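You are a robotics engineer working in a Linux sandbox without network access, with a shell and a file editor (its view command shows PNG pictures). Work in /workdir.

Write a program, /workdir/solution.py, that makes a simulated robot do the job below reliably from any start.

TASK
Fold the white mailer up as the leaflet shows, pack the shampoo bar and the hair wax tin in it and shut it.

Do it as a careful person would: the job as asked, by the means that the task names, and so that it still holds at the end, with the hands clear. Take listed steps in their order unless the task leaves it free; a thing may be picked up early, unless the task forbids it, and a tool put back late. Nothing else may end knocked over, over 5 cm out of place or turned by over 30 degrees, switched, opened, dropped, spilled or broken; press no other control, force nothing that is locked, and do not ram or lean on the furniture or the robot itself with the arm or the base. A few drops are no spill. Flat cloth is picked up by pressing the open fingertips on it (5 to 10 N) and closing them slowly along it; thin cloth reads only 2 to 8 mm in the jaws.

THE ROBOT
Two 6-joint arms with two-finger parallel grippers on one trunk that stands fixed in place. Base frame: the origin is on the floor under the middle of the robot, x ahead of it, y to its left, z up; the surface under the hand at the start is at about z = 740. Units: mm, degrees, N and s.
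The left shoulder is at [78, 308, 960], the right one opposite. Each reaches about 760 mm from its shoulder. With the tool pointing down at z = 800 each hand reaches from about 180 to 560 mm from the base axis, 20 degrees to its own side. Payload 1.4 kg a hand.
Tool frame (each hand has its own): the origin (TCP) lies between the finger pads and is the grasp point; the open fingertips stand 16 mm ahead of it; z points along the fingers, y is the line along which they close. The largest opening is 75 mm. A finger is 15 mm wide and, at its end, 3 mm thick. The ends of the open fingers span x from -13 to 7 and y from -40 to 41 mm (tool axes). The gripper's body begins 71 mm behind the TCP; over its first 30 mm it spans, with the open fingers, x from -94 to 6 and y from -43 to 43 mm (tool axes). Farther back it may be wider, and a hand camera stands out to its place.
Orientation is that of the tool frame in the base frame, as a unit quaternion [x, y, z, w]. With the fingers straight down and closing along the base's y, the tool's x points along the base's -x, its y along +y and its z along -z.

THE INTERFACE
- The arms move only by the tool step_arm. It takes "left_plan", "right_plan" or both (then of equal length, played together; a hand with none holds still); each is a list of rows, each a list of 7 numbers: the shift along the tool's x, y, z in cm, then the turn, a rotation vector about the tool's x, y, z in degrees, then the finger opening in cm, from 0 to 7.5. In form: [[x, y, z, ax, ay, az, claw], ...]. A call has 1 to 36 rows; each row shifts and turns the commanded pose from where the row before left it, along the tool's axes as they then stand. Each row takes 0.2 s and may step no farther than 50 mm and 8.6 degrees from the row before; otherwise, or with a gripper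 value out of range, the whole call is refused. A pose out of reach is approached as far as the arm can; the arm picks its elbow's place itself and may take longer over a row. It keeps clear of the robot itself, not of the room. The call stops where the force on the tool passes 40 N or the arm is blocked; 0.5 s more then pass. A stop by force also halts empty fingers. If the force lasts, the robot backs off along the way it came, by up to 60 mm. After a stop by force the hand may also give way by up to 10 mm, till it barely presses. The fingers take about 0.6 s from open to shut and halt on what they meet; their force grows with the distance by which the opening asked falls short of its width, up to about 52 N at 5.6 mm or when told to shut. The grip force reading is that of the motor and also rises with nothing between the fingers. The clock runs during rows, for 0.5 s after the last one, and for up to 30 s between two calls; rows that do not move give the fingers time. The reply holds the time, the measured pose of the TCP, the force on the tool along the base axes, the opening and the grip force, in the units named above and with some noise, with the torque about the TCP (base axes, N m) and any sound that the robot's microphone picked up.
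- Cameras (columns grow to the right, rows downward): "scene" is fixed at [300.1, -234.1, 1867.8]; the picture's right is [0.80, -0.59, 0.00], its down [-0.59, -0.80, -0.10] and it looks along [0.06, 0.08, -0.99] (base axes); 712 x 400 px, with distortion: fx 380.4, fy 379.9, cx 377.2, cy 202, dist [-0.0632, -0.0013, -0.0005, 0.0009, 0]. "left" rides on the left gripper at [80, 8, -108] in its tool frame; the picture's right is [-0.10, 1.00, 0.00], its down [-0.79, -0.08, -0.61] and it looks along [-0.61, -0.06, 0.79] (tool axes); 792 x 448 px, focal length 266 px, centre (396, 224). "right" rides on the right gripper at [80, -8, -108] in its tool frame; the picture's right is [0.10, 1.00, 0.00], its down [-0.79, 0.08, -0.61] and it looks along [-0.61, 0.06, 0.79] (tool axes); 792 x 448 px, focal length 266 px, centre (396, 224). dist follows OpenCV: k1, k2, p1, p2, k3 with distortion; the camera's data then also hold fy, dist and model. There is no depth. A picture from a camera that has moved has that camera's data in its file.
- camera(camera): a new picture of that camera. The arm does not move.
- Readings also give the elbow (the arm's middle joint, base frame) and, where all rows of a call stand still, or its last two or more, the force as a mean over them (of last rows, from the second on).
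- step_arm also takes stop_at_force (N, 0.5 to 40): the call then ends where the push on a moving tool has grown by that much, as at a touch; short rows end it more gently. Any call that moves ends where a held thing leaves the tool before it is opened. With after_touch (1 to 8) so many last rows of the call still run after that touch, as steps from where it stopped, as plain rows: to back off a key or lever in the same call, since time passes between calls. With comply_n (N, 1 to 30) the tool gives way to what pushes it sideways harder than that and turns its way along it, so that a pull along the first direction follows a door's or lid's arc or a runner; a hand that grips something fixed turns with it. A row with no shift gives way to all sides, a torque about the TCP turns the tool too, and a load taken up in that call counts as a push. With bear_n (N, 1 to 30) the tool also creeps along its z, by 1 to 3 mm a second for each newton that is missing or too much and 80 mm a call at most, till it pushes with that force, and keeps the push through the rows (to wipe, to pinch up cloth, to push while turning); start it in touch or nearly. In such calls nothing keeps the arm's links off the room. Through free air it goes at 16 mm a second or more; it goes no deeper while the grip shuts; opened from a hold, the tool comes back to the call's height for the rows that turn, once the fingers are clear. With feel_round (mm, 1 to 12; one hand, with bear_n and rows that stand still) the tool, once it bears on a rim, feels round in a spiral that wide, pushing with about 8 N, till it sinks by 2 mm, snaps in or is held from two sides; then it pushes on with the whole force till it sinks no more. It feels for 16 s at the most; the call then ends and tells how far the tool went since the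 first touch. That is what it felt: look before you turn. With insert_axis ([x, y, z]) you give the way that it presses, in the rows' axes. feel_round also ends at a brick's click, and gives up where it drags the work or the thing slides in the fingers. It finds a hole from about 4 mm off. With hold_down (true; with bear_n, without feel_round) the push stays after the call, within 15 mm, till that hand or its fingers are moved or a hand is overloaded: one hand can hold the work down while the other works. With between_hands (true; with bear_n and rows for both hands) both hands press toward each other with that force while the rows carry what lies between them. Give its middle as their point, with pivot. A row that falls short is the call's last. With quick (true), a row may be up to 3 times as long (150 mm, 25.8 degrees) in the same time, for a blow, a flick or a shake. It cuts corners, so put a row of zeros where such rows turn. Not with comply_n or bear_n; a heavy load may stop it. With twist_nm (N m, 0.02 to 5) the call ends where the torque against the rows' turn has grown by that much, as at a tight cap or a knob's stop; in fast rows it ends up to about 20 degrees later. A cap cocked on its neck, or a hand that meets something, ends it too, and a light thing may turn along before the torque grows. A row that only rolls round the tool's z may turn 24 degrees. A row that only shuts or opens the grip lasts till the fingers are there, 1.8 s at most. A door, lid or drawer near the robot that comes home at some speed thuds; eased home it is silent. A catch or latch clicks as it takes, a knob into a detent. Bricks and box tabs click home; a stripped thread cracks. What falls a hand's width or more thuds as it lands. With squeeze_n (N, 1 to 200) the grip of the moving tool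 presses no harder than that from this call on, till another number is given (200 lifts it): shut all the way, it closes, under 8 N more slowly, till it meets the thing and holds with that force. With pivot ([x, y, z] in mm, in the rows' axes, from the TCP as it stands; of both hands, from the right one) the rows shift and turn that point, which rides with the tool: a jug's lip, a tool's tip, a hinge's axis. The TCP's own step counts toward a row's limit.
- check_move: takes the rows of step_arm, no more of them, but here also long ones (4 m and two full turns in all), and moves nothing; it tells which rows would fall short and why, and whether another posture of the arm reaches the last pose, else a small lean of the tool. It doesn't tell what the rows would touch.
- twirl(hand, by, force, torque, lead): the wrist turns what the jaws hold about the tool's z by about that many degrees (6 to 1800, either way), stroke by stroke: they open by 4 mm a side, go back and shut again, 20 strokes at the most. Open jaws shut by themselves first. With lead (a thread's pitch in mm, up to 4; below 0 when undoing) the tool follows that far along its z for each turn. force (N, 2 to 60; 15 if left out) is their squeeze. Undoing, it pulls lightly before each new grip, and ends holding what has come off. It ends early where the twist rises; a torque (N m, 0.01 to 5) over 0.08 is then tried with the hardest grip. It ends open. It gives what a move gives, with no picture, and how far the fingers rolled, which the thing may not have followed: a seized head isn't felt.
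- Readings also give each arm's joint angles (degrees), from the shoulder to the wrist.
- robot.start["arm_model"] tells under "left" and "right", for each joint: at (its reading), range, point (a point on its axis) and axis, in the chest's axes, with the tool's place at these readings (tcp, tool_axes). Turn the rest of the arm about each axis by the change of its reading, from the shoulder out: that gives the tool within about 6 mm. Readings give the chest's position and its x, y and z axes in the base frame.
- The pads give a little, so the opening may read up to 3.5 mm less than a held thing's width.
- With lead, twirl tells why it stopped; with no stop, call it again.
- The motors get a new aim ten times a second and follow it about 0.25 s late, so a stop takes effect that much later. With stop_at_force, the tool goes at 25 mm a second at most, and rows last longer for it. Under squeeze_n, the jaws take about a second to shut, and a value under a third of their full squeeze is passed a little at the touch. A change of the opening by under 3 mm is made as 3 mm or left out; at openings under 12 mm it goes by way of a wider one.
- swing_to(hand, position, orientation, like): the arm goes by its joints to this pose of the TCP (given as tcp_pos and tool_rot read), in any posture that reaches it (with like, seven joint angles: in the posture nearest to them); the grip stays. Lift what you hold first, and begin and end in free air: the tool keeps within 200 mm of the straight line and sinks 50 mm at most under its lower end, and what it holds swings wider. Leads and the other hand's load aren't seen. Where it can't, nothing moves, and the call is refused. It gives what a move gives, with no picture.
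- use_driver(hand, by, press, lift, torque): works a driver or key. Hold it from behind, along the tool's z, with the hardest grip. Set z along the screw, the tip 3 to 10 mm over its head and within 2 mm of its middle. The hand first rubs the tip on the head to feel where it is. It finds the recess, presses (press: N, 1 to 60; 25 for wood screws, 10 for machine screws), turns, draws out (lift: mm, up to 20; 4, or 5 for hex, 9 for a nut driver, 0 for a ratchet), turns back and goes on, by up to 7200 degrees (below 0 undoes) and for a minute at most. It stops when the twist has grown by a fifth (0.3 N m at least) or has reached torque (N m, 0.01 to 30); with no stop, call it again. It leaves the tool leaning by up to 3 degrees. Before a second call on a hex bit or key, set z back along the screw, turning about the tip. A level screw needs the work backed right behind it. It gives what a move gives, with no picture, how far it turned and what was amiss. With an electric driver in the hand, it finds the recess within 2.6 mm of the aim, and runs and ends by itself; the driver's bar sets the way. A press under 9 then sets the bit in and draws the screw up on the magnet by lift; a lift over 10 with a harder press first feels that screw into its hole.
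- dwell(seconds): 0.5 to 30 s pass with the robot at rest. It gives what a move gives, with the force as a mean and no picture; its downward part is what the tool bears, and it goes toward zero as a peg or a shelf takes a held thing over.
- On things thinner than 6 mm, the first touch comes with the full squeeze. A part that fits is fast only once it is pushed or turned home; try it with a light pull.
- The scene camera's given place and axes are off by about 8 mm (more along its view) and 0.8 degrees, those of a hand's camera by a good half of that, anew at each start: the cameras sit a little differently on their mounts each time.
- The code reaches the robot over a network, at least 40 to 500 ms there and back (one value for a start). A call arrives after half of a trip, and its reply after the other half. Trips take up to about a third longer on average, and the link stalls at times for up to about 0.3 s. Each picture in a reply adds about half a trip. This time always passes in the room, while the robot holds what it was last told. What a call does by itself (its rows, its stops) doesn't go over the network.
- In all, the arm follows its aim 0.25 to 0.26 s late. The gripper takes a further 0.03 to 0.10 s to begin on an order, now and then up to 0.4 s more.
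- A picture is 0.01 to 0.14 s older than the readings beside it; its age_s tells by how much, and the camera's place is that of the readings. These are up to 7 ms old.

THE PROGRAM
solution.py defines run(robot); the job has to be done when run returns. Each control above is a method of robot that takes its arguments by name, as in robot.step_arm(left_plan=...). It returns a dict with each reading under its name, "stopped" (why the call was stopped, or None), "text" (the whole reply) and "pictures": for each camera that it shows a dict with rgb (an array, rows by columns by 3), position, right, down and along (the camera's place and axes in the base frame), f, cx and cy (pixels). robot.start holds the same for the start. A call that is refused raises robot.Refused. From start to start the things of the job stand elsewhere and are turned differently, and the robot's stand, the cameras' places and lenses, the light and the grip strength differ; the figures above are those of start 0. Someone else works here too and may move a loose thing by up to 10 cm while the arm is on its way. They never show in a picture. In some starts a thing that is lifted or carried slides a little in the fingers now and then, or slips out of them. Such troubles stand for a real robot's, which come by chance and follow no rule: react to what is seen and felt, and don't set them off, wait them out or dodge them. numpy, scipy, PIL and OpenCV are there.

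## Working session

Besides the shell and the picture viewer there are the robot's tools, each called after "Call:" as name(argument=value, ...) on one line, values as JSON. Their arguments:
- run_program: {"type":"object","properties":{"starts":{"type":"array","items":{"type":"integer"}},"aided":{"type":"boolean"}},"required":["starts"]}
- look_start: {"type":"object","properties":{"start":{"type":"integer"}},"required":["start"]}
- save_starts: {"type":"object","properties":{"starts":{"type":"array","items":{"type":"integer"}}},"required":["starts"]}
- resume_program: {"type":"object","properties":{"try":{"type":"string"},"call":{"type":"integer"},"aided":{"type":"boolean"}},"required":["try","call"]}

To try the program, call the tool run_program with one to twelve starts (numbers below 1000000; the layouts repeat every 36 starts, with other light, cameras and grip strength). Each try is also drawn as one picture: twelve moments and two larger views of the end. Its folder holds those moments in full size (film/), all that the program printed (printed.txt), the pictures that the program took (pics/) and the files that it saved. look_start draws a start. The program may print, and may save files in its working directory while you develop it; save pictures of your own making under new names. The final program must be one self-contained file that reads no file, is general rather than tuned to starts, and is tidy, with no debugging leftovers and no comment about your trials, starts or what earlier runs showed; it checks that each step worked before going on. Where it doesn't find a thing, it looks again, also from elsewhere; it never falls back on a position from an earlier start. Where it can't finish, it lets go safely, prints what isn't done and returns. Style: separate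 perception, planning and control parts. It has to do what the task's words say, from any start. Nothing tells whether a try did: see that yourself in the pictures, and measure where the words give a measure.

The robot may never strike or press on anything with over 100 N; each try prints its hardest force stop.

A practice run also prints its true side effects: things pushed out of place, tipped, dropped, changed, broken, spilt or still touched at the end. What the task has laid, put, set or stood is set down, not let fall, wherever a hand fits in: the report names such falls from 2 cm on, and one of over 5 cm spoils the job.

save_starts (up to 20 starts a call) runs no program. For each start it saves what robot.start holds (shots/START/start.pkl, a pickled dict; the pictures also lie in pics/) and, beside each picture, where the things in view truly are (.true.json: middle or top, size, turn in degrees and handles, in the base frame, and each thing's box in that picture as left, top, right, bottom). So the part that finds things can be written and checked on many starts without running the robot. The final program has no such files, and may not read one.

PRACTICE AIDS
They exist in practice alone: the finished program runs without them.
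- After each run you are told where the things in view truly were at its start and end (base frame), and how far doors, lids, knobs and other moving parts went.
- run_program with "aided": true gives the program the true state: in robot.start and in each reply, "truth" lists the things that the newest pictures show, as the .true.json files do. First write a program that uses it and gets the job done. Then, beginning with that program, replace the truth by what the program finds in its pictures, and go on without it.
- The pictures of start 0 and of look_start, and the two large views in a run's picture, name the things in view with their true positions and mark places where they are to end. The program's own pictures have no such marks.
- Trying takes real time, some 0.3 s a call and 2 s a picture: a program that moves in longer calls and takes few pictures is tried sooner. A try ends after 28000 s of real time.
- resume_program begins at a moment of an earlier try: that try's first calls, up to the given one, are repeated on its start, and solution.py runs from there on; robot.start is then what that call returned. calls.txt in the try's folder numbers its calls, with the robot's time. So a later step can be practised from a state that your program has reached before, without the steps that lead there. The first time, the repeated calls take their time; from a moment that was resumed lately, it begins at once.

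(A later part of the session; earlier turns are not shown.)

```bash
cd /workdir && sed -n 290,572p dev/e_job.py
```

```text
            self.glance(*CAMERAS, front=angles['front'])
        raise Trouble('the mailer would not turn')

    # ---- side walls, with the front to the robot

    def take_front(self, hand, lean=28):
        """Takes the front wall between the fingers, near the hand's own end of it, and presses it down upright."""
        s = -SIDE[hand]
        upright = tip_at(hand_axes(-s * X, lean, s * X), [s * (65 - 0.75 * lean), -51.5, 33], 30)
        grip = upright.within(about(X, 90 - self.angle('front'), np.array([0, -51.5, CARD / 2])))
        self.approach(hand, grip.backed(40).shifted(30 * UP), grip.backed(40), within=3)
        self.place(hand, grip, within=2)
        self.move(hand, grip.opened(0), squeeze_n=30, rest=4)
        self.move(hand, upright.opened(0), upright.opened(0).pushing(-22 * UP))
        self.belief.loosen(2.5, 1.2).expect(1.5, front=90)

    def fold_ear(self, hand, ear, out, peak):
        angles = self.belief.angles()
        end = np.sign(PANELS[ear][3][0][1])
        first, last = np.array([(53, -8, 90), (58, -45, 82)] if end > 0 else [(45, -5, 20), (45, 20, 20)])
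        stroke = Stroke(ear, 28, end * (51.5 + (9 if end > 0 else 16)),
                        lambda angle: from_side(out, *(first + (last - first) * ramp(angle, 20, 140))), angles)
        begin = min(angles[ear], 50)
        ready = stroke.aim(begin).shifted(-12 * panel_axes(ear, {**angles, ear: begin})[1])
        self.approach(hand, ready.shifted(40 * out + 75 * UP), ready.shifted(20 * out + 5 * UP), within=4)
        self.place(hand, ready, within=2)
        self.move(hand, *stroke.aims(begin, max(begin, 20), 0, 35), *stroke.aims(max(begin, 20), 70, 35, 45), step=8)
        _, moment = self.bend(hand, stroke, 70, peak, 45, 45)
        self.rig.wait(7)
        self.move(hand, *stroke.aims(peak, 100, moment, 0), step=10)
        away = self.aim(hand).backed(0)
        self.move(hand, away.shifted(25 * out), away.shifted(60 * out + 10 * UP), free=True)
        self.glance(hand, 'scene', **({'back': angles['back'] - 5} if end > 0 else {}), **{ear: 92})

    def nudge_back(self, hand, tag, out):
        """Pushes the back wall upright by the lid's wing."""
        angles = self.belief.angles()

        def at(back):
            point = on_panel('wing' + tag, 100 * out + 148 * Y - 5 * UP, {**angles, 'back': back})
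            return tip_at(from_side(out, 53, 0, 90), point)

        first = at(angles['back'] - 8)
        self.move(hand, first.shifted(45 * out), first, at(94), at(80), step=10)
        self.move(hand, at(76), at(76).shifted(60 * out), at(95).shifted(70 * out), free=True)
        self.glance(hand, 'scene', back=84)

    def line_up_ears(self, hand, tag, out):
        """Nearly closes the fingers on both ears of a side, which sets them in line."""
        grip = tip_at(hand_axes(Y, 38, -Y), 80 * out + 12 * Y + 13 * UP)
        wide = grip.shifted(-8 * out).opened(50)
        self.place(hand, wide.backed(45).shifted(60 * UP), wide.backed(45).shifted(15 * UP), wide, step=30, within=2)
        self.move(hand, grip.opened(20), grip.opened(4), rest=2)
        self.release(hand)
        self.belief.expect(3, **{'backear' + tag: 91, 'frontear' + tag: 91})
        self.glance(hand, 'scene')

    def raise_side(self, hand, tag, out):
        def axes(angle):
            u = ramp(angle, 20, 90)
            return turn(Y, out[0] * (55 - 15 * u)) @ hand_axes(Y, 34 * u, -Y)

        holder, far = OTHER[hand], Stroke('outer' + tag, 110, -15, axes, {})
        pressed = self.aim(holder)
        eased = pressed.backed(0).pushing(-2 * UP)
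        self.approach(hand, tip_at(axes(0), 238 * out - 15 * Y + 28 * UP), within=3)
        self.move(holder, eased, eased.within(about(-out[0] * Y, 8, -83 * out)), step=8)
        self.get_under(hand, far, 209.8, look=False)
        self.move(holder, eased, pressed, step=8)
        self.belief.expect(2, **{'outer' + tag: 5, 'inner' + tag: 3})
        self.glance(hand, slid=2.5)
        self.move(hand, *far.aims(5, 20, 0, 150), *far.aims(20, 93, 150, 130), step=12)

    def roll_over(self, hand, tag, out):
        """One finger bears the outer wall while the other rolls the inner wall over; tells whether it clicked."""
        outer, top, inner = (name + tag for name in ('outer', 'top', 'inner'))

        def axes(lean):
            return turn(Y, out[0] * lean) @ hand_axes(Y, 34, -Y)

        def rolled(angle, anchored=1.0, radius=32, moment=130):
            bent = min(angle - 8, 92)
            state = {outer: 90, top: bent, inner: angle - bent}
            point = on_panel(inner, out * (151.1 + radius) - CARD / 2 * UP, state)
            lean = min(0.47 * (180 - angle), 57)
            opening = (84.7 - point @ out) / np.cos(np.radians(lean)) if angle > 60 else 62
            aim = tip_at(axes(lean), point, opening, finger_tip(axes(lean), opening, -out))
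            force = panel_axes(inner, state)[1] * moment / np.interp(angle, [90, 100], [radius + 7, radius])
            lacking = 190 - np.cross(point - 83.2 * out, force) @ np.cross(out, UP)
            return aim.pushing(force - anchored * out * max(lacking / 30, 4))

        def pinching(lean):
            tip = finger_tip(axes(lean), min(self.rig.readings[hand].opening, 22), out)
            return tip_at(axes(lean), 84.7 * out + 32 * UP, 0, tip).pushing(-3 * out)

        self.move(hand, rolled(16, 0, 36, 60), rolled(30, 0), rolled(45, 0), rolled(60, 0), rolled(60), step=8)
        self.move(hand, *[rolled(angle) for angle in range(65, 161, 5)], step=6)
        self.rig.clicked = False
        for _ in range(6):
            self.move(hand, pinching(-3), pinching(7), squeeze_n=18, swing=2, rest=1)
            if self.rig.readings[hand].opening < 11.5:
                break
        shut = tip_at(axes(0), 80 * out + 32 * UP)
        for squeeze, push in ((7, 13), (13, 24)):
            self.move(hand, shut, squeeze_n=squeeze, rest=2)
            self.move(hand, shut.pushing(-push * UP), rest=1)
            if self.rig.clicked:
                break
        self.release(hand, 65)
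        self.belief.expect(1.5, back=90, **{outer: 90, top: 81, inner: 98, 'backear' + tag: 90, 'frontear' + tag: 90})
        return self.rig.clicked

    def press_wall(self, hand, out, force):
        """Presses a fingertip on top of a finished side wall."""
        touch = tip_at(turn(Y, out[0] * 30) @ hand_axes(Y, 30, -Y), 79.5 * out + 8 * Y + 64 * UP)
        self.approach(hand, touch.backed(30), touch.shifted(8 * UP), within=1.5)
        self.move(hand, touch.pushing(-3 * UP), touch.pushing(-force * UP), step=4)
        return touch

    def fold_side(self, hand):
        tag, out = hand[0].upper(), -SIDE[hand] * X
        self.take_front(OTHER[hand])
        self.glance(hand, 'scene')
        for ear in ('backear' + tag, 'frontear' + tag):
            for peak in (156, 163):
                if self.angle(ear) < 76:
                    self.fold_ear(hand, ear, out, peak)
            if self.angle(ear) < 70:
                raise Trouble('an ear is not folded in')
        self.line_up_ears(hand, tag, out)
        for _ in range(2):
            if self.angle('back') < 82:
                self.nudge_back(hand, tag, out)
        self.raise_side(hand, tag, out)
        clicked = self.roll_over(hand, tag, out)
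        if not clicked:
            self.let_go(hand, self.press_wall(hand, out, 14).backed(70))
        self.release(OTHER[hand])
        self.park(*HANDS)
        self.glance(*CAMERAS, **{'outer' + tag: 90})
        if self.angle('outer' + tag) < 84:
            raise Trouble(f'the {hand} wall is not locked')

    # ---- the lid

    def crease(self, hand, out, panel, point, lid, peak, seconds):
        """Takes a flap of the lid between the fingers and turns it to a peak, and the lid to an angle."""
        angles = self.belief.angles()

        def state(u):
            return {'lid': angles['lid'] + (lid - angles['lid']) * u ** 1.5, panel: angles[panel] + u * (peak - angles[panel])}

        def pinch(u):
            bent = {**angles, **state(u)}
            R = panel_poses(bent)[panel][:3, :3] @ frame(-0.84 * out - 0.54 * Y, out)
            return tip_at(R, on_panel(panel, point, bent))

        self.approach(hand, pinch(0).opened(30).backed(60), within=4)
        angles = self.belief.angles()
        self.place(hand, pinch(0).opened(30), within=2)
        self.move(hand, pinch(0), squeeze_n=30, rest=4)
        self.move(hand, *[pinch(u) for u in np.linspace(0, 1, 10)[1:]])
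        self.rig.wait(seconds)
        self.move(hand, pinch(0.78), pinch(0.55))
        self.release(hand, 50, 0)
        self.glance(hand, 'scene', **state(0.55))

    def fold_wing(self, hand, wing, out, peak):
        if self.angle(wing) < 20:
            self.crease(hand, out, wing, 94 * out + 165 * Y, self.angle('lid'), 55, 0.5)
        angles = self.belief.angles()

        def axes(angle):
            return from_side(out, *[np.interp(angle, [20, 90, 160], v) for v in ([62, 68, 75], [-5, -20, -36], [90, 85, 85])])

        def yielding(angle):
            return {'lid': angles['lid'] + np.interp(angle, [25, 55, 90, 160], [0, 6, 2, -5])}

        stroke, begin = Stroke(wing, 40, 158, axes, angles, yielding), max(angles[wing], 55)
        ready = stroke.aim(angles[wing] - 16)
        self.place(hand, ready.shifted(50 * out + 10 * UP), ready, step=30, within=2)
        self.move(hand, *stroke.aims(angles[wing], begin, 0, 100), step=8)
        _, moment = self.bend(hand, stroke, begin, peak, 100, 100)
        self.rig.wait(7)
        self.move(hand, *stroke.aims(peak, 92, moment, 0), step=10)
        away = self.aim(hand).backed(0)
        self.move(hand, away.shifted(25 * out), away.shifted(70 * out + 10 * UP), free=True)
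        self.glance(hand, 'scene', lid=angles['lid'], **{wing: 90})

    def fold_flaps(self, hand):
        """Folds in the wing on the hand's side, and before it the tuck if that is still to do."""
        wing, out = 'wing' + hand[0].upper(), -SIDE[hand] * X
        self.take_front(OTHER[hand], 38)
        self.glance(hand, 'scene')
        if self.angle('tuck') < 45:
            self.crease(hand, out, 'tuck', 36 * out + 226 * Y, -32, 108, 7)
        for peak in (149, 158, 165):
            if self.angle(wing) < 84:
                self.fold_wing(hand, wing, out, peak)
        self.release(OTHER[hand])
        self.park(*HANDS)
        self.glance(*CAMERAS)
        if self.angle('tuck') < 45 or self.angle(wing) < 80:
            raise Trouble('a flap of the lid is not folded in')

    def shut_lid(self, hand):
        """The rear fingertip drives the lid; as it slides toward the hinge, the front one wedges the tuck in."""
        out = -SIDE[hand] * X
        touch = self.press_wall(OTHER[hand], -out, 22)
        self.glance(hand, 'scene')
        angles = self.belief.angles()

        def fork(lid, lean, radius, moment=200, opening=50):
            R = turn(X, lean) @ hand_axes(-out, 52, out)
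            state = {**angles, 'back': 91, 'lid': lid}
            along, normal = panel_axes('lid', state)
            hinge = on_panel('lid', -28 * out + 112.5 * Y - CARD / 2 * UP, state)
            tip = finger_tip(R, opening, Y) + 3 * X
            aim = tip_at(R, hinge + radius * along, opening, tip)
            front = apply(aim.pose, tip * [1, -1, 1]) - hinge
            if opening < 70 and lid < 66:
                wedged = np.degrees(np.arctan2(front @ normal - CARD / 2, front @ along - 99.5)) - 2
                state['tuck'] = max(wedged, angles['tuck'])
            push = panel_axes('tuck', state)[1] * min(3 * (state['tuck'] - angles['tuck']), 130) / 38
            return aim.pushing(push + normal * (moment - np.cross(front, push)[0]) / radius)

        first, over = fork(angles['lid'] - 7, -8, 89, 0, 75), fork(30, -31, 88)
        self.place(hand, first.shifted(5 * UP + 140 * out), first, step=30, within=2)
        self.follow(hand, fork(5, -13, 89, 90, 75), over.opened(75), over, fork(32, -11, 86), fork(36, -6, 75),
                    fork(41, -1, 65), fork(46, 4, 55), fork(50, 8, 47), fork(57, 15, 47), fork(64, 22, 47))
        self.follow(hand, fork(67, 22, 64), fork(73, 22, 77), fork(82, 22, 79))
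        self.move(hand, fork(90, 22, 79, 250), step=6)
        self.move(hand, fork(90, 22, 79, 650), step=6)
        self.rig.wait(8)
        self.let_go(hand, self.aim(hand).backed(70))
        self.let_go(OTHER[hand], touch.backed(70))
        self.park(*HANDS)
        self.belief.expect(2, tuck=88, wingL=90, wingR=90)
        self.glance(*CAMERAS, lid=90)
        if self.angle('lid') < 84:
            raise Trouble('the lid is not shut')

    # ---- the whole

    def steps(self):
        """What each step does, the step, and the creases to look at again if it goes wrong."""
        side = {hand: [name + hand[0].upper() for name in ('outer', 'top', 'inner', 'backear', 'frontear')] for hand in HANDS}
        return [
            ('survey the table', self.survey, []),
            ('make room', self.make_room, []),
            ('slide the blank into place', self.centre_blank, []),
            ('raise the back wall', self.raise_back, ['back', 'lid']),
            ('raise the front wall', self.raise_front, ['back', 'front']),
            ('turn the mailer', self.face_front, []),
            *[(f'fold the {hand} wall', partial(self.fold_side, hand), ['back', *side[hand]]) for hand in HANDS],
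            *[(f'pack the thing on the {hand}', partial(self.pack, hand), []) for hand in HANDS],
            ('fold the tuck and the right wing', partial(self.fold_flaps, 'right'), ['lid', 'tuck', 'wingR']),
            ('fold the left wing', partial(self.fold_flaps, 'left'), ['lid', 'wingL']),
            ('shut the lid', partial(self.shut_lid, 'left'), ['lid', 'tuck', 'wingL', 'wingR']),
        ]

    def attempt(self, what, step, creases):
        """Tries a step up to four times; tells whether it is done."""
        for tries in range(4):
            try:
                if tries and self.things:
                    self.glance(*CAMERAS, slid=4, **{name: self.angle(name) for name in creases})
                step()
                return True
            except Trouble as trouble:
                print(f'Trouble when trying to {what}: {trouble}.')
                self.withdraw()
        return False


def run(robot):
    job = Job(Rig(robot))
    steps = job.steps()
    for i, step in enumerate(steps):
        if not job.attempt(*step):
            print('Not done: ' + '; '.join(what for what, *_ in steps[i:]) + '.')
            return
    print('The mailer is folded, packed and shut.')
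```

```bash
cd /workdir && cat dev/c_plan.py dev/b_survey.py
```

```text
# ---------------------------------------------------------------- planning
# Aims are made in the mailer's frame, with z counted from the table.

class Aim:
    """Where a hand is to be, how wide, and the load that it is to put on what it touches (N, N mm at the TCP)."""

    def __init__(self, pose, opening, load=None):
        self.pose, self.opening = pose, opening
        self.load = np.zeros(6) if load is None else load

    def toward(self, other, u):
        return Aim(blend(self.pose, other.pose, u), self.opening + u * (other.opening - self.opening),
                   self.load + u * (other.load - self.load))

    def shifted(self, by):
        return Aim(hom(t=by) @ self.pose, self.opening, self.load)

    def backed(self, distance):
        """Drawn back along the fingers, without load."""
        return Aim(self.pose @ hom(t=[0, 0, -distance]), self.opening)

    def opened(self, opening):
        return Aim(self.pose, opening, self.load)

    def pushing(self, force, tip=TIP):
        return Aim(self.pose, self.opening, np.r_[force, np.cross(self.pose[:3, :3] @ tip, force)])

    def within(self, T):
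        """This aim, given in the frame T, in the frame that T is given in."""
        return Aim(T @ self.pose, self.opening, (self.load.reshape(2, 3) @ T[:3, :3].T).ravel())


def tip_at(R, point, opening=0.0, tip=TIP):
    """The aim that puts a point of the hand, turned by R, at a place."""
    return Aim(hom(R, np.asarray(point, float) - R @ np.asarray(tip, float)), opening)


def leaning(toward, degrees):
    """Direction of fingers that point down and lean with their tips toward a level direction."""
    a = np.radians(degrees)
    return unit([*toward[:2], 0]) * np.sin(a) - UP * np.cos(a)


def hand_axes(toward, degrees, camera):
    """Tool axes for fingers that lean with their tips toward a level direction, the camera on the given side."""
    return frame(leaning(toward, degrees), camera)


def from_side(out, lean, swing=0.0, roll=0.0):
    """Tool axes for a hand that leans out to a side with its camera below, then swung toward the lid and rolled."""
    return turn(UP, out[0] * swing) @ hand_axes(-out, lean, out) @ turn(UP, out[0] * roll)


def over_lid(near):
    """The way by which a hand comes over the raised lid from behind it, with its camera toward 'near'."""
    return [tip_at(hand_axes(-near, 40, near), 20 * near + [0, y, 238]) for y in (140, 70, 0)]


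def finger_tip(R, opening, side):
    """The end of the finger that lies toward a side, in the tool frame."""
    return TIP + [0, np.copysign(opening / 2, R[:, 1] @ side), 0]


def on_panel(name, point, angles):
    """Where a point of the flat blank (z from the card's middle) comes to lie, with z from the table."""
    return apply(panel_poses(angles)[name], point) + UP * CARD / 2


def panel_axes(name, angles):
    """The directions away from a panel's crease and out of its inner face."""
    R = panel_poses(angles)[name][:3, :3]
    return R @ [*PANELS[name][2], 0], R[:, 2]


class Stroke:
    """The way of a fingertip that pushes a panel round its crease from outside."""
    STANDOFF = 3.0

    def __init__(self, panel, radius, offset, axes, angles, yielding=lambda angle: {}):
        """The tip is 'radius' from the crease and 'offset' along it. For each angle 'axes' gives the tool's
        axes and 'yielding' the angles of other creases that give way."""
        self.panel, self.radius, self.axes, self.angles, self.yielding = panel, radius, axes, dict(angles), yielding
        _, point, out, _ = PANELS[panel]
        self.hinge = np.array([*point, 0.0]) + offset * np.abs([out[1], out[0], 0])
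        self.point = self.hinge + radius * np.array([*out, 0]) - UP * self.STANDOFF

    def state(self, angle):
        return {**self.angles, **self.yielding(angle), self.panel: angle}

    def aim(self, angle, moment=0.0):
        state = self.state(angle)
        aim = tip_at(self.axes(angle), on_panel(self.panel, self.point, state))
        return aim.pushing(panel_axes(self.panel, state)[1] * moment / self.radius)

    def aims(self, first, last, first_moment=0.0, last_moment=0.0):
        n = int(abs(last - first) / 8) + 2
        return [self.aim(*v) for v in np.linspace([first, first_moment], [last, last_moment], n)[1:]]

    def angle_at(self, tip, near):
        """The panel's angle, somewhere near the given one, when the fingertip is at this place."""
        out, normal = panel_axes(self.panel, self.state(near))
        arm = tip - on_panel(self.panel, self.hinge, self.state(near))
        return near + np.degrees(np.arctan2(arm @ normal, arm @ out) + self.STANDOFF / self.radius)


def outward(chain, point):
    """The level direction and the distance from an arm's base to a point."""
    way = np.array([*(np.asarray(point)[:2] - chain.points[0, :2]), 0])
    return unit(way), np.linalg.norm(way)


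def from_above(chain, point, opening=0.0, lean=0.0, tilt=0.0, spin=0.0):
    """An easy aim for a point of the base frame: the farther and higher, the more the fingers lean outward."""
    out, far = outward(chain, point)
    R = hand_axes(out, np.clip((far - 400) / 5 + (point[2] - TABLE) / 10 + lean, -12, 38), -out)
    return tip_at(turn(out, tilt) @ R @ turn(UP, spin), point, opening)


def overlook(chain, hand, target, short, height, lean=0.0, tilt=0.0, spin=0.0):
    """An aim from which a hand's camera sees a place on the table."""
    out, far = outward(chain, target)
    point = chain.points[0] * [1, 1, 0] + out * np.clip(far - short, 290, 490) + (TABLE + height) * UP
    return from_above(chain, point, 75, lean, SIDE[hand] * tilt, SIDE[hand] * spin)


def room_for(chain, hand, poses):
    """For poses that follow one another: the degrees left to a joint's end, or 0 where it can't be."""
    out = outward(chain, poses[0][:3, 3])[0]
    q = np.radians([0, 30, 90, 60, 90, 0])
    q[0] = np.arctan2(out[1], out[0]) * np.sign(chain.axes[0, 2])
    q[5] = np.clip(-logr(chain.forward(q)[:3, :3].T @ poses[0][:3, :3])[2], *chain.limits[5])
    body, rooms = np.vstack(hand_hulls(hand, 0)[-3:]), []
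    for pose in poses:
        q, short = chain.solve(pose, q)
        x, _, z = apply(pose, body).T
        rooms.append(0 if short > 1 or ((x < 195) & (z < 960)).any() else chain.margin(q))
    return np.array(rooms)


BLANK_MIDDLE = np.array([0.0, 50.0, 0.0])
PRESS_POINTS = np.array([(s * x, y, CARD) for s in (1, -1) for x, y in
                         [(180, 0), (115, 0), (100, 82), (100, -80), (40, -82), (95, 165), (35, 238), (35, 160)]])


def blank_between(now, goal, u):
    """The mailer's frame part way to a goal, turning about the middle of the blank."""
    return blend(now @ hom(t=BLANK_MIDDLE), goal @ hom(t=BLANK_MIDDLE), u) @ hom(t=-BLANK_MIDDLE)


def plan_drag(chains, now, goal, near_edge):
    """The frames through which two fingertips can slide the flat blank toward a goal, and each hand's track."""
    frames = [blank_between(now, goal, u) for u in np.linspace(0, 1, 11)]
    tracks = np.stack([apply(T, PRESS_POINTS) for T in frames], 1)
    rooms, arms = {}, {}
    for hand, chain in chains.items():
        rooms[hand] = np.array([room_for(chain, hand, [from_above(chain, p).pose for p in track]) for track in tracks])
        rooms[hand] *= tracks[..., 0] > near_edge + 25
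        out = np.array([[outward(chain, p)[0] for p in track] for track in tracks])
        arms[hand] = tracks[:, :, None] + out[:, :, None] * np.array([-200, -150, -100, -50, 0, 45, 90])[:, None]
    options = []
    for i, j in np.ndindex(len(tracks), len(tracks)):
        gap = np.linalg.norm(arms['left'][i][:, :, None] - arms['right'][j][:, None], axis=-1).min((1, 2))
        span = np.linalg.norm(PRESS_POINTS[i] - PRESS_POINTS[j])
        room = np.minimum(rooms['left'][i], rooms['right'][j])
        n = np.cumprod((room > 9) & (gap > 130) & (tracks[i, :, 1] - tracks[j, :, 1] > 90) & (span > 180)).sum()
        options.append((n + min(room[:n].min(), 25) / 100 + min(span, 320) / 1000 if n else 0, n, i, j))
    _, n, i, j = max(options)
    if n < 2:
        raise Trouble('the blank is out of reach')
    return frames[:n], {'left': tracks[i, :n], 'right': tracks[j, :n]}


def grip_at(place, heading, lean, tilt=0.0, ground=TABLE):
    """The grip across a thing that lies on the table, with the fingers leaning toward a heading (degrees)."""
    along = turn(UP, heading)[:, 0]
    return tip_at(turn(along, tilt) @ hand_axes(along, lean, -along), [*place[:2], ground + 5], 75)


def aside(hand, lean, tilt):
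    """The grip at a spot out of the way, where a thing can be set down with this lean of the fingers."""
    return grip_at((min(480, 460 + 4 * lean), SIDE[hand] * 460), 0, lean, tilt)


def plan_grip(chain, hand, thing, place, leans):
    """The heading, lean and tilt that leave the arm most room at a thing, or None."""
    options = []
    for heading in place[2] + np.array(thing.headings):
        if abs(wrap(heading)) > 135:
            continue
        for lean in leans:
            for tilt in (0, 8, -8):
                grip = grip_at(place, heading, lean, tilt)
                room = room_for(chain, hand, [grip.backed(55).pose, grip.pose, grip.shifted(25 * UP).pose]).min()
                if room > 6:
                    options.append((min(room, 25) - abs(tilt) - abs(lean - 20) / 10 - abs(wrap(heading)) / 90, heading, lean, tilt))
                    break
    return max(options)[1:] if options else None


class Sight:
    """A view together with where its camera is thought to be."""

    def __init__(self, view, belief):
        self.view, self.camera = view, belief.camera(view)
        self.hidden = belief.robot_depth(view, self.camera)

    def project(self, points):
        """Pixels of points, and whether the camera has them in plain view."""
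        local = apply(inv(self.camera), points)
        uv = self.view.pixels(local)
        free = self.view.sample(self.hidden, uv) > np.linalg.norm(local, axis=-1)
        return uv, free & self.view.within(uv) & (local[..., 2] > 25) & (np.abs(local[..., :2]).max(-1) < 1.6 * local[..., 2])


class TableMap:
    """What a camera shows of the plane of the table, as seen from above."""
    STEP = 6.0
    XS, YS = np.arange(60, 900, STEP), np.arange(-720, 720, STEP)

    def __init__(self, sight):
        self.grid = np.stack(np.meshgrid(self.XS, self.YS, [TABLE], indexing='ij'), -1)[:, :, 0]
        uv, self.seen = sight.project(self.grid)
        cool, shade = (sight.view.sample(image, uv) for image in (sight.view.cool, sight.view.shade))
        grey = np.clip((cool - 0.06) / 0.12, 0, 1)
        self.wood = (self.seen * (1 - grey)).astype(np.float32)
        self.card = (self.seen * grey * np.clip((shade + 0.35) / 0.35, 0, 1)).astype(np.float32)

    @classmethod
    def blank(cls, yaw, size=48):
        """The flat blank as a stencil, with the middle of its floor panel in the middle."""
        stencil = np.zeros((2 * size + 1, 2 * size + 1), np.uint8)
        for *_, outline in PANELS.values():
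            corners = np.array(outline) @ turn(UP, yaw)[:2, :2].T / cls.STEP + size
            cv2.fillPoly(stencil, [np.round(16 * corners[:, ::-1]).astype(np.int32)], 1, shift=4)
        return stencil

    def find_blank(self):
        """How well the flat blank fits at best (up to 2), and its x, y and yaw there."""
        within = 2 * self.card - self.seen.astype(np.float32)
        fits = []
        for yaw in range(0, 360, 4):
            stencil = self.blank(yaw)
            core = cv2.erode(stencil, np.ones((3, 3), np.uint8))
            ring = cv2.dilate(stencil, np.ones((7, 7), np.uint8)) - stencil
            score = sum(cv2.filter2D(image, -1, part.astype(np.float32) / part.sum(), borderType=cv2.BORDER_CONSTANT)
                        for image, part in ((within, core), (self.wood - self.card, ring)))
            i, j = np.unravel_index(score.argmax(), score.shape)
            fits.append((score[i, j], self.XS[i], self.YS[j], yaw))
        return max(fits)


def free_table(table_map, box):
    """From where to where, along x, the middle of the table is free but for the flat blank."""
    grid = table_map.grid
    local = apply(inv(box), grid)[..., :2]
    blank = np.any([inside(outline, local) for *_, outline in PANELS.values()], 0)
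    counted = (np.abs(grid[..., 1]) < 400) & (cv2.dilate(blank.astype(np.uint8), np.ones((7, 7), np.uint8)) == 0)
    wood, card, seen = (share * counted for share in (table_map.wood, table_map.card, table_map.seen))
    table = (wood.sum(1) > 0.6 * seen.sum(1)) & (seen.sum(1) > 10)
    white = cv2.erode((card > 0.6 * seen).astype(np.uint8), np.ones((1, 7), np.uint8))
    xs = TableMap.XS
    return xs[np.argmax(table)], xs[(white.any(1) & (xs > 520)) | (xs > 800)][0]


class Thing:
    """A thing to be packed, known by its size and by the colour of some of its faces."""
    WIDTH = 52.0

    def __init__(self, name, height, tint, faces, circular):
        self.name, self.height, self.tint, self.faces, self.circular = name, height, tint, faces, circular
        self.yaws = [0] if circular else range(0, 360, 15)
        self.headings = range(0, 360, 30 if circular else 180)

    def blobs(self, sight, ground):
        """The places on the table, or on another level, where this colour is seen, the largest first."""
        xs, ys = np.arange(170, 720, 3.0), np.arange(-660, 660, 3.0)
        grid = np.stack(np.meshgrid(xs, ys, [ground + self.height], indexing='ij'), -1)[:, :, 0]
        uv, seen = sight.project(grid)
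        mask = (sight.view.sample(self.tint(sight.view), uv) > 0.5) & seen
        mask = cv2.morphologyEx(mask.astype(np.uint8), cv2.MORPH_CLOSE, np.ones((5, 5), np.uint8))
        _, _, stats, middles = cv2.connectedComponentsWithStats(mask)
        found = [(area, xs[0] + 3 * i, ys[0] + 3 * j) for area, (j, i) in zip(stats[1:, 4], middles[1:]) if 30 < area < 900]
        return [place for _, *place in sorted(found, reverse=True)[:3]]

    def overlap(self, sight, pose, window, colour, free):
        """How well the coloured faces at this pose cover the colour in a window of the picture (0 to 1)."""
        drawn = np.zeros(colour.shape, np.uint8)
        eye = apply(inv(pose), sight.camera[:3, 3])
        for corners, normal in self.faces:
            if (eye - corners[0]) @ normal > 0:
                uv = sight.view.pixels(apply(inv(sight.camera) @ pose, corners))
                cv2.fillConvexPoly(drawn, np.round(16 * window(uv)).astype(np.int32), 1, shift=4)
        both = (drawn * colour).sum()
        return both / (colour.sum() + np.count_nonzero(drawn & free) - both + 0.3 * np.count_nonzero(drawn > free) + 1)

    def fit(self, sight, place, ground):
        """The best overlap near a place, and x, y and yaw for it."""
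        around = np.array([[*place, ground + self.height / 2]]) + 70 * np.array([X, -X, Y, -Y, X + Y, X - Y, Y - X, -X - Y]) * 0.8
        uv = sight.project(around)[0]
        corner, scale = uv.min(0), np.ptp(uv, axis=0) / 120
        grid = corner + scale * np.mgrid[:120, :120][::-1].transpose(1, 2, 0)
        free = (sight.view.within(grid) & (sight.view.sample(sight.hidden, grid) > 1e5)).astype(np.uint8)
        colour = cv2.morphologyEx(sight.view.sample(self.tint(sight.view), grid), cv2.MORPH_CLOSE, np.ones((7, 7))) * free

        def score(guess):
            pose = hom(turn(UP, guess[2]), [*guess[:2], ground])
            return self.overlap(sight, pose, lambda uv: (uv - corner) / scale, colour, free)

        def climb(guess, steps):
            best = score(guess)
            for step in steps:
                moves = step * np.vstack([np.eye(3), -np.eye(3)]) * [1, 1, 0 if self.circular else 1.5]
                while (better := max((score(guess + m), tuple(guess + m)) for m in moves))[0] > best:
                    best, guess = better[0], np.array(better[1])
            return best, tuple(guess)

        starts = [np.array([*(place - turn(UP, yaw)[:2, 1] * aside), yaw]) for yaw in self.yaws for aside in (0, 14)]
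        starts = sorted((climb(guess, [6]) for guess in sorted(starts, key=score)[-10:]), reverse=True)[:3]
        return max(climb(np.array(guess), [3, 1.5, 0.7]) for _, guess in starts)

    def find(self, sight, ground=TABLE):
        """How well the thing fits at best in a view (0 to 1), and its x, y and yaw there."""
        return max([self.fit(sight, np.array(place), ground) for place in self.blobs(sight, ground)] + [(0.0, (0, 0, 0))])


def bar_faces(length=39.0, width=26.0, height=20.0, band=15.0):
    """The green of the bar's carton: its sides, and a band on its top."""
    corners = np.array([(length, -width, 0), (length, width, 0), (-length, width, 0), (-length, -width, 0)])
    sides = [(np.array([a, b, b + height * UP, a + height * UP]), a + b) for a, b in zip(corners, np.roll(corners, -1, 0))]
    top = np.array([(length, width - band, height), (length, width, height), (-length, width, height), (-length, width - band, height)])
    return sides + [(top, UP)]


BAR = Thing('shampoo bar', 20.0, lambda view: np.clip((view.green - 0.15) / 0.3, 0, 1), bar_faces(), False)
TIN = Thing('hair wax tin', 18.0,
            lambda view: np.clip((view.cool - 0.25) / 0.2, 0, 1) * np.clip((view.green + 0.03) / 0.06, 0, 1),
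            [(np.array([(x, y, 18.0) for x, y in arc(0, 0, 23.5, 0, 340, 18)]), UP)], True)
```

```bash
cd /workdir && cat dev/b_percept.py
```

```text
# ---------------------------------------------------------------- perception

def ramp(value, none, full):
    """Goes from 0 to 1 between two values."""
    return np.clip((value - none) / (full - none), 0, 1)


class View:
    """One picture, with its lens and the arms' readings at that time. Colours are kept as logarithms."""

    def __init__(self, name, picture, readings):
        self.name, self.readings = name, readings
        self.nominal = hom(frame(picture['along'], picture['right']), picture['position'])
        self.f = np.array([picture['f'], picture.get('fy', picture['f'])], float)
        self.c = np.array([picture['cx'], picture['cy']], float) - 0.5
        self.dist = picture.get('dist')
        self.rgb = cv2.GaussianBlur(np.asarray(picture['rgb'], np.float32), (0, 0), 0.7)
        red, green, blue = np.log(self.rgb + 4).transpose(2, 0, 1)
        self.shade, self.cool, self.green = (green + blue) / 2, blue - red, green - (red + blue) / 2

    def wood_tint(self):
        """The tint of the table, which is the warmest of the large things in view."""
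        wood = np.abs(self.cool - np.percentile(self.cool, 8) - 0.03) < 0.07
        return np.median(self.cool[wood]), np.median(self.green[wood])

    def balance(self, tint):
        """Counts the colours from those of the table."""
        self.cool, self.green = self.cool - tint[0], self.green - tint[1]
        wood = np.abs(self.cool) < 0.08
        self.shade = self.shade - (np.median(self.shade[wood]) if wood.mean() > 0.05 else np.median(self.shade) - 0.1)

    def pixels(self, points):
        """Pixels of points that are given in the camera's frame."""
        xy = points[..., :2] / np.maximum(points[..., 2:], 1.0)
        if self.dist is not None:
            k1, k2, p1, p2, k3 = self.dist
            x, y = xy[..., 0], xy[..., 1]
            r2 = np.minimum(x * x + y * y, 2.5)
            s = 1 + r2 * (k1 + r2 * (k2 + r2 * k3))
            xy = np.stack([x * s + 2 * p1 * x * y + p2 * (r2 + 2 * x * x),
                           y * s + p1 * (r2 + 2 * y * y) + 2 * p2 * x * y], -1)
        return xy * self.f + self.c

    def within(self, uv, margin=3):
        h, w = self.shade.shape
        u, v = uv[..., 0], uv[..., 1]
        return (u > margin) & (u < w - 1 - margin) & (v > margin) & (v < h - 1 - margin)

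    @staticmethod
    def sample(image, uv):
        grid = np.clip(uv, -1e4, 1e4).astype(np.float32).reshape(-1, uv.shape[-2], 2)
        values = cv2.remap(image, grid[..., 0], grid[..., 1], cv2.INTER_LINEAR, borderMode=cv2.BORDER_REPLICATE)
        return values.reshape(uv.shape[:-1] + image.shape[2:])


def find_fingertip(view, uv, up):
    """Pixel of the end of a dark finger that points along 'up' and is expected at uv, or None."""
    side = np.array([-up[1], up[0]])
    a, b = np.arange(-40, 28, 0.25), np.arange(-30, 30.1, 0.25)
    grey = view.sample(view.rgb.max(2), uv + a[:, None, None] * up + b[None, :, None] * side)
    dark = np.percentile(grey[a < -26], 8)
    if np.percentile(grey[a > 14], 10) < 1.6 * dark + 10:
        return None
    labels = cv2.connectedComponents((grey < (dark + np.percentile(grey[a > 0], 35)) / 2).astype(np.uint8))[1]
    root = labels[np.searchsorted(a, -30)]
    if not root.any():
        return None
    finger = labels == np.bincount(root[root > 0]).argmax()
    width = finger.sum(1) * 0.25
    end = np.nonzero(width > 1.5)[0].max()
    if a[end] > 24 or end < 40 or width[end - 16] > 14:
        return None
    last = finger[end - 10:end - 2]
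    return uv + a[end] * up + (last * b).sum() / last.sum() * side


def edge_samples(step=5.0):
    """Points along the panels' borders: place, outward direction, panel, and the panel across a crease or -1."""
    rows = []
    for name, (parent, _, _, outline) in PANELS.items():
        corners = np.array(outline, float)
        joined = [m for m in NAMES if m == parent or PANELS[m][0] == name]
        for a, b in zip(corners, np.roll(corners, -1, 0)):
            d = unit(b - a)
            out = np.array([d[1], -d[0]])
            n = max(1, round(np.linalg.norm(b - a) / step))
            for u in (np.arange(n) + 0.5) / n:
                p = a + u * (b - a)
                across = [NAMES.index(m) for m in joined if inside(PANELS[m][3], p + 0.5 * out)]
                rows.append([*p, 0, *out, 0, NAMES.index(name), across[0] if across else -1])
    rows = np.array(rows)
    return rows[:, :3], rows[:, 3:6], rows[:, 6].astype(int), rows[:, 7].astype(int)


EDGE_AT, EDGE_OUT, EDGE_PANEL, EDGE_ACROSS = edge_samples()
MOVES_WITH = np.array([[m in carried_by(f) for f in FOLDS] for m in NAMES])


def first_panel(poses, eye, points, skip):
    """For rays from the eye through the points: where each first meets a panel (1 at the point), else inf."""
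    nearest = np.full(len(points), np.inf)
    for i, name in enumerate(NAMES):
        back = inv(poses[i])
        e, d = apply(back, eye), (points - eye) @ back[:3, :3].T
        t = (np.copysign(CARD / 2, e[2]) - e[2]) / np.where(np.abs(d[:, 2]) < 1e-9, 1e-9, d[:, 2])
        hit = (t > 0) & (skip != i) & inside(PANELS[name][3], e[:2] + t[:, None] * d[:, :2])
        nearest = np.where(hit, np.minimum(nearest, t), nearest)
    return nearest


class Outline:
    """The mailer's edges as a camera should see them."""

    def __init__(self, view, camera, box, angles, hidden):
        local = panel_poses(angles)
        self.poses = poses = np.array([box @ local[n] for n in NAMES])
        eye = camera[:3, 3]
        R, t = poses[EDGE_PANEL, :3, :3], poses[EDGE_PANEL, :3, 3]
        height = ((eye - poses[:, :3, 3]) * poses[:, :3, 2]).sum(1)
        face = np.sign(height)
        normal = R[:, :, 2] * face[EDGE_PANEL, None]
        world = np.einsum('nij,nj->ni', R, EDGE_AT) + t + normal * CARD / 2
        out = np.einsum('nij,nj->ni', R, EDGE_OUT)
        ray = world - eye
        distance = np.linalg.norm(ray, axis=1)
        ray /= distance[:, None]
        to_camera = inv(camera)
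        seen_at = apply(to_camera, world)
        uv = view.pixels(seen_at)
        tangent = view.pixels(apply(to_camera, world + 0.5 * np.cross(normal, out))) - uv
        n = tangent[:, ::-1] * [1, -1] / (np.linalg.norm(tangent, axis=1, keepdims=True) + 1e-9)
        spread = ((view.pixels(apply(to_camera, world + 0.5 * out)) - uv) * n).sum(1) * 2
        n *= np.sign(spread)[:, None]
        cut = EDGE_ACROSS < 0
        keep = (seen_at[:, 2] > 25) & view.within(uv) & (np.abs(spread) > 0.12) & ((normal * ray).sum(1) < -0.15)
        keep &= cut | (face[EDGE_ACROSS] != face[EDGE_PANEL])
        keep &= view.sample(hidden, uv) > distance
        k = np.nonzero(keep)[0]
        own = EDGE_PANEL[k]
        lean = (3.0 / np.abs(spread[k]))[:, None] * out[k]
        free = first_panel(poses, eye, world[k] - np.minimum(1, 3 / np.linalg.norm(lean, axis=1))[:, None] * lean, own)
        beyond = first_panel(poses, eye, world[k] + 1.5 * lean, own)
        seen = free > 1 - 2.0 / distance[k]
        core = cut[k] & (-(out[k] * ray[k]).sum(1) * CARD * view.f[0] / distance[k] > 1.2)
        clear = np.isinf(beyond)
        level = np.abs(beyond - 1) * distance[k] < 2.0
        use = seen & (clear | ((beyond > 1) & ~level))
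        k = k[use]
        self.index, self.panel = k, EDGE_PANEL[k]
        self.world, self.local, self.uv, self.n = world[k], seen_at[k], uv[k], n[k]
        self.core, self.facing = core[use], normal[k, 2]

    def evidence(self, view, reach):
        """Offsets across the edges (px), and how much each looks like the border of white card."""
        s = np.arange(-reach - 3, reach + 3.1, 0.5)
        line = self.uv[:, None] + s[None, :, None] * self.n[:, None]
        shade, cool = view.sample(view.shade, line), view.sample(view.cool, line)
        darker, warmer = (c[:, 4:-8] - c[:, 8:-4] for c in (shade, cool))
        within = [(c[:, :-12] + c[:, 2:-10]) / 2 for c in (shade, cool)]
        white = np.interp(self.facing, [-0.4, 0.2], [0.0, 0.17])[:, None]
        card = ramp(within[0], -1.25, -0.95) * ramp(within[1], white - 0.09, white) * ramp(within[1], 0.55, 0.42)
        darker = np.where(darker > 0, darker, np.where(self.core[:, None], 0, 0.6 * darker))
        return s[6:-6], card * np.hypot(darker, 1.3 * np.maximum(warmer, 0)) * view.within(line[:, 6:-6], 1)

    def peaks(self, view, reach):
        """As evidence, but only where it is strongest along the line, and from 0 to 1."""
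        s, strength = self.evidence(view, reach)
        peak = np.zeros(strength.shape, bool)
        peak[:, 1:-1] = (strength[:, 1:-1] >= strength[:, :-2]) & (strength[:, 1:-1] > strength[:, 2:])
        return s, strength, peak * ramp(strength, 0.035, 0.2)

    def match(self, view, reach):
        """For each edge point: the offset of the edge in the picture (px), and whether there is one."""
        s, strength, peaks = self.peaks(view, reach)
        score = peaks * np.exp(-0.5 * (s / (0.7 * reach)) ** 2)
        i, k = np.arange(len(score)), np.clip(score.argmax(1), 1, len(s) - 2)
        a, b, c = strength[i, k - 1], strength[i, k], strength[i, k + 1]
        return s[k] + 0.5 * np.clip(0.5 * (a - c) / np.minimum(a - 2 * b + c, -1e-6), -1, 1), peaks[i, k] > 0.1

    def search(self, view, moves, directions, now):
        """The deviation, in units of its spread, that puts most edge points on edges; 'moves' turns it into px."""
        spread = np.linalg.norm(moves, axis=1)
        s, _, peaks = self.peaks(view, int(np.clip(3 * np.percentile(spread, 97), 6, 60)))
        rows, best = np.arange(len(peaks)), now
        for blur in [b for b in (12, 6, 3) if b < 1.5 * np.median(spread)] + [1.5]:
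            gain = cv2.GaussianBlur(cv2.dilate(np.sqrt(peaks).astype(np.float32), np.ones((1, int(blur) * 2 + 1))), (0, 1), blur)
            gain[:, [0, -1]] = 0
            for u in [*directions, *directions]:
                along = moves @ u
                n = int(min(7 * np.abs(along).max() / blur, 60))
                tried = best + np.linspace(-3.5, 3.5, 2 * n + 1)[:, None] * u * (n > 0)
                k = np.clip(np.round(2 * ((tried - now) @ moves.T - s[0])), 0, len(s) - 1).astype(int)
                best = tried[(gain[rows, k].sum(1) - 0.5 * (tried ** 2).sum(1)).argmax()]
        return best


class Fit:
    """For each edge point that should be in view: its panel, and whether it was found."""

    def __init__(self, panels=(), found=()):
        self.panels, self.found = np.array(panels, int), np.array(found, bool)

    def __add__(self, other):
        return Fit(np.r_[self.panels, other.panels], np.r_[self.found, other.found])

    def of(self, panel):
        """The part that tells about one crease."""
        moved = np.isin(self.panels, [NAMES.index(name) for name in carried_by(panel)])
        return Fit(self.panels[moved], self.found[moved])

    def score(self):
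        return self.found.sum() - 1.3 * (~self.found).sum()

    def confirms(self, share):
        return len(self.found) >= 10 and self.found.mean() >= share

    def denies(self, share):
        return len(self.found) >= 10 and self.found.mean() < share


class Belief:
    """Joint estimate of the arms' and cameras' errors, the mailer's pose and its crease angles."""
    ARM = np.r_[np.radians([0.5, 0.5, 0.7, 2.5, 2.0, 3.0] + [0.4] * 6 + [0.7] * 4), 8, 8, 3,
                np.radians([0.45] * 3), 3, 3, 6]
    SCENE = np.r_[np.radians([0.8] * 3), 8, 8, 16]
    WANDER = np.r_[np.radians([0.04] * 3 + [0.1] * 3), 0.3, 0.3, 0.3]
    JITTER = np.r_[np.radians([0.15] * 3), 0.6, 0.6, 0.6]
    PART = {'left': slice(0, 25), 'right': slice(25, 50), 'scene': slice(50, 56)}
    BOX, ANGLES = slice(56, 62), slice(62, 62 + len(FOLDS))
    TIP_CORNER = np.array([6.0, 0.8, 15.0])

    def __init__(self, chains):
        self.chains = chains
        box = np.r_[1, 1, 0.5, 0.001, 0.001, 0.01]
        self.P = np.diag(np.r_[self.ARM, self.ARM, self.SCENE, box, [0.1] * len(FOLDS)] ** 2)
        self.x = np.zeros(len(self.P))
        self.x[self.BOX][2] = TABLE + CARD / 2

    def tool(self, hand, pose, q, x=None):
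        """Where a hand truly is when it reads this pose and these joint angles."""
        e, chain = (self.x if x is None else x)[self.PART[hand]], self.chains[hand]
        T, points, axes = chain.links(q)
        dq = e[:6] + e[6:12] * (q - np.radians([0, 45, 90, 45, 90, 0]))
        dq[1:5] += e[12:16] * np.cross(axes, T[:3, 3] - points)[1:5, 2] / 300
        return hom(t=e[16:19]) @ chain.forward(q + dq) @ inv(T) @ pose

    def reading_for(self, hand, goal, q):
        """The pose that a hand has to read to be truly at the goal, its joint angles, and the shortfall."""
        pose = goal
        for _ in range(3):
            q, short = self.chains[hand].solve(pose, q)
            pose = inv(self.tool(hand, np.eye(4), q)) @ goal
        q, short = self.chains[hand].solve(pose, q)
        return pose, q, short

    def mount(self, name, x):
        e = x[self.PART[name]][-6:]
        return hom(rotv(e[:3]), e[3:])

    def camera(self, view, x=None):
        x = self.x if x is None else x
        if view.name == 'scene':
            return view.nominal @ self.mount('scene', x)
        reading = view.readings[view.name]
        return self.tool(view.name, reading.pose, reading.q, x) @ camera_mount(view.name) @ self.mount(view.name, x)

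    def box(self, x=None):
        b = (self.x if x is None else x)[self.BOX]
        return hom(rotv([b[3], b[4], 0]) @ rotv([0, 0, b[5]]), b[:3])

    def angles(self, x=None):
        return dict(zip(FOLDS, (self.x if x is None else x)[self.ANGLES]))

    def copy(self):
        twin = copy.copy(self)
        twin.x, twin.P = self.x.copy(), self.P.copy()
        return twin

    def frame(self):
        """The mailer's frame, with z counted from the table."""
        x, y, _, _, _, yaw = self.x[self.BOX]
        return level_pose(x, y, np.degrees(yaw))

    def loosen(self, sigma, sigma_yaw, sigma_angles=0.0):
        i = np.r_[self.BOX.start + np.array([0, 1, 5]), self.ANGLES]
        self.P[i, i] += np.r_[sigma, sigma, np.radians(sigma_yaw), [sigma_angles] * len(FOLDS)] ** 2
        return self

    def move_box(self, pose, sigma, sigma_yaw):
        self.x[self.BOX.start + np.array([0, 1, 5])] = pose[0, 3], pose[1, 3], np.radians(yaw_of(pose))
        return self.loosen(sigma, sigma_yaw)

    def expect(self, sigma, **angles):
        for name, value in angles.items():
            i = self.ANGLES.start + FOLDS.index(name)
            self.P[i, :] = self.P[:, i] = 0
            self.x[i], self.P[i, i] = value, sigma ** 2
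        return self

    def wander(self, hand):
        """Allows for an arm's errors not being quite the same in each posture."""
        i = self.PART[hand].start + np.r_[0:6, 16:19]
        self.P[i, i] += self.WANDER ** 2

    def correct(self, J, residual, sigma):
        gain = self.P @ J.T @ np.linalg.inv(J @ self.P @ J.T + sigma ** 2 * np.eye(len(J)))
        self.x = self.x + gain @ residual
        self.P = self.P - gain @ J @ self.P
        self.P = (self.P + self.P.T) / 2

    def derivative(self, function, part):
        """Numeric derivative of a function of the state, for one part of the state."""
        at = function(self.x)
        J = np.zeros((len(at), len(self.x)))
        for i in range(part.start, part.stop):
            x = self.x.copy()
            x[i] += 1e-4
            J[:, i] = (function(x) - at) / 1e-4
        return at, J

    def see_fingertips(self, view):
        """Ties a hand's camera to its open fingertips; tells whether both were found."""
        hand = view.name
        tips = np.array([(self.TIP_CORNER + [0, view.readings[hand].opening / 2, 0]) * [1, s, 1] for s in (-1, 1)])

        def project(x, points=tips):
            return view.pixels(apply(inv(camera_mount(hand) @ self.mount(hand, x)), points)).ravel()

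        ends, roots = project(self.x).reshape(2, 2), project(self.x, tips - [0, 0, 16]).reshape(2, 2)
        found = [find_fingertip(view, e, unit(e - r)) for e, r in zip(ends, roots)]
        if found[0] is None or found[1] is None:
            return False
        at, J = self.derivative(project, self.PART[hand])
        residual = np.concatenate(found) - at
        if residual @ np.linalg.solve(J @ self.P @ J.T + np.eye(4), residual) > 25:
            return False
        self.correct(J, residual, 0.5)
        return True

    def robot_depth(self, view, camera):
        """For each pixel the distance of the nearest piece of a hand or forearm, with some room round it."""
        depth = np.full(view.shade.shape, 1e6, np.float32)
        pieces = []
        for hand, reading in view.readings.items():
            T = inv(camera) @ self.tool(hand, reading.pose, reading.q)
            hulls = hand_hulls(hand, reading.opening)
            pieces += [apply(T, h) for h in (hulls[:-2] if hand == view.name else hulls)]
            if hand != view.name:
                joints = apply(inv(camera), self.chains[hand].links(reading.q)[1])
                ball = 45 * np.array([[1, 0, 0], [0, 1, 0], [0.7, 0.7, 0], [0.7, -0.7, 0]])
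                ball = np.vstack([ball, -ball])
                pieces += [np.vstack([a + ball, b + ball]) for a, b in zip(joints[1:], joints[2:])]
        for piece in sorted(pieces, key=lambda p: -np.linalg.norm(p, axis=1).min()):
            ahead = piece[piece[:, 2] > 15]
            if len(ahead) > 2:
                hull = cv2.convexHull(np.clip(view.pixels(ahead), -5e3, 5e3).astype(np.int32))
                cv2.fillConvexPoly(depth, hull, float(np.linalg.norm(piece, axis=1).min()))
        return cv2.erode(depth, np.ones((9, 9), np.uint8))

    def edge_jacobians(self, view, camera, edges, x):
        """How the edge points move across their edges with the camera's pose and with the mailer's state."""
        g = np.stack([((view.pixels(edges.local + 0.1 * d) - edges.uv) * edges.n).sum(1) * 10 for d in np.eye(3)], 1)
        by_camera = -np.hstack([np.cross(edges.local, g), g])
        g = g @ camera[:3, :3].T
        by_state = np.zeros((len(g), len(x)))
        by_state[:, self.BOX] = np.hstack([g, np.cross(edges.world - x[self.BOX][:3], g)])
        for j, name in enumerate(FOLDS):
            _, point, out, _ = PANELS[name]
            T = edges.poses[j + 1]
            swing = np.cross(T[:3, :3] @ [out[1], -out[0], 0], edges.world - apply(T, [*point, 0]))
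            by_state[:, self.ANGLES.start + j] = np.radians((swing * g).sum(1)) * MOVES_WITH[edges.panel, j]
        return by_camera, by_state

    def see_mailer(self, view, searches=2):
        """Fits the mailer's edges in a picture, and learns from that if enough of them are found."""
        n = len(self.x)
        base = self.camera(view)

        def shift(x):
            D = inv(base) @ self.camera(view, x)
            return np.r_[logr(D[:3, :3]), D[:3, 3]]

        link = self.derivative(shift, self.PART[view.name])[1]
        root = np.diag(np.r_[np.zeros(n), self.JITTER])
        root[:n, :n] = np.linalg.cholesky(self.P)
        loose = np.vstack([root[self.ANGLES], root[self.BOX][[0, 1, 5]]])
        deviation = np.zeros(n + 6)
        for reach in [0] * searches + [4, 3, 3]:
            z = np.r_[self.x, np.zeros(6)] + root @ deviation
            camera = self.camera(view, z[:n]) @ hom(rotv(z[n:n + 3]), z[n + 3:])
            edges = Outline(view, camera, self.box(z[:n]), self.angles(z[:n]), self.robot_depth(view, camera))
            if len(edges.index) < 12:
                return Fit()
            by_camera, by_state = self.edge_jacobians(view, camera, edges, z[:n])
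            moves = np.hstack([by_state + by_camera @ link, by_camera]) @ root
            if not reach:
                directions = [*np.linalg.svd(moves, full_matrices=False)[2][:10], *map(unit, loose)]
                deviation = edges.search(view, moves, directions, deviation)
                continue
            offset, found = edges.match(view, reach)
            step = np.zeros(n + 6)
            for scale in (2.0, 1.4, 1.0, 0.8, 0.7):
                w = found / (1 + ((offset - moves @ step) / scale) ** 2) ** 2
                information = np.eye(n + 6) + (moves * w[:, None]).T @ moves
                step = np.linalg.solve(information, (moves * w[:, None]).T @ offset - deviation)
            deviation = deviation + step
        fit = Fit(edges.panel, found & (np.abs(offset - moves @ step) < 1.5))
        if fit.confirms(0.55):
            self.x = self.x + (root @ deviation)[:n]
            self.P = (root @ np.linalg.solve(information, root.T))[:n, :n]
            self.P = (self.P + self.P.T) / 2
        return fit

    def see(self, views, searches=2):
        return sum((self.see_mailer(view, searches) for view in views), Fit())

    def take_best(self, views, guesses, enough=2.0):
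        """Becomes the guess that fits the views best, or the first that fits well enough."""
        best = None
        for guess in guesses:
            fit = guess.see(views, 3)
            if best is None or fit.score() > best.score():
                best, self.x, self.P = fit, guess.x, guess.P
            if best.confirms(enough):
                break
        return best

    def otherwise_bent(self, panel):
        """Guesses for a crease that is not as it was thought to be."""
        return (self.copy().expect(7, **{panel: angle}) for angle in range(0, 131, 16))

    def elsewhere(self):
        """Guesses for a mailer that is not where it was thought to be, the nearest first."""
        yield self.copy().loosen(10, 4, 3)
        for yaw in (0, 25, -25):
            for x, y in [(0, 0)] + arc(0, 0, 70, 0, 300, 6):
                yield self.copy().move_box(self.frame() @ hom(turn(UP, yaw), [x, y, 0]), 25, 8).loosen(0, 0, 2)
```

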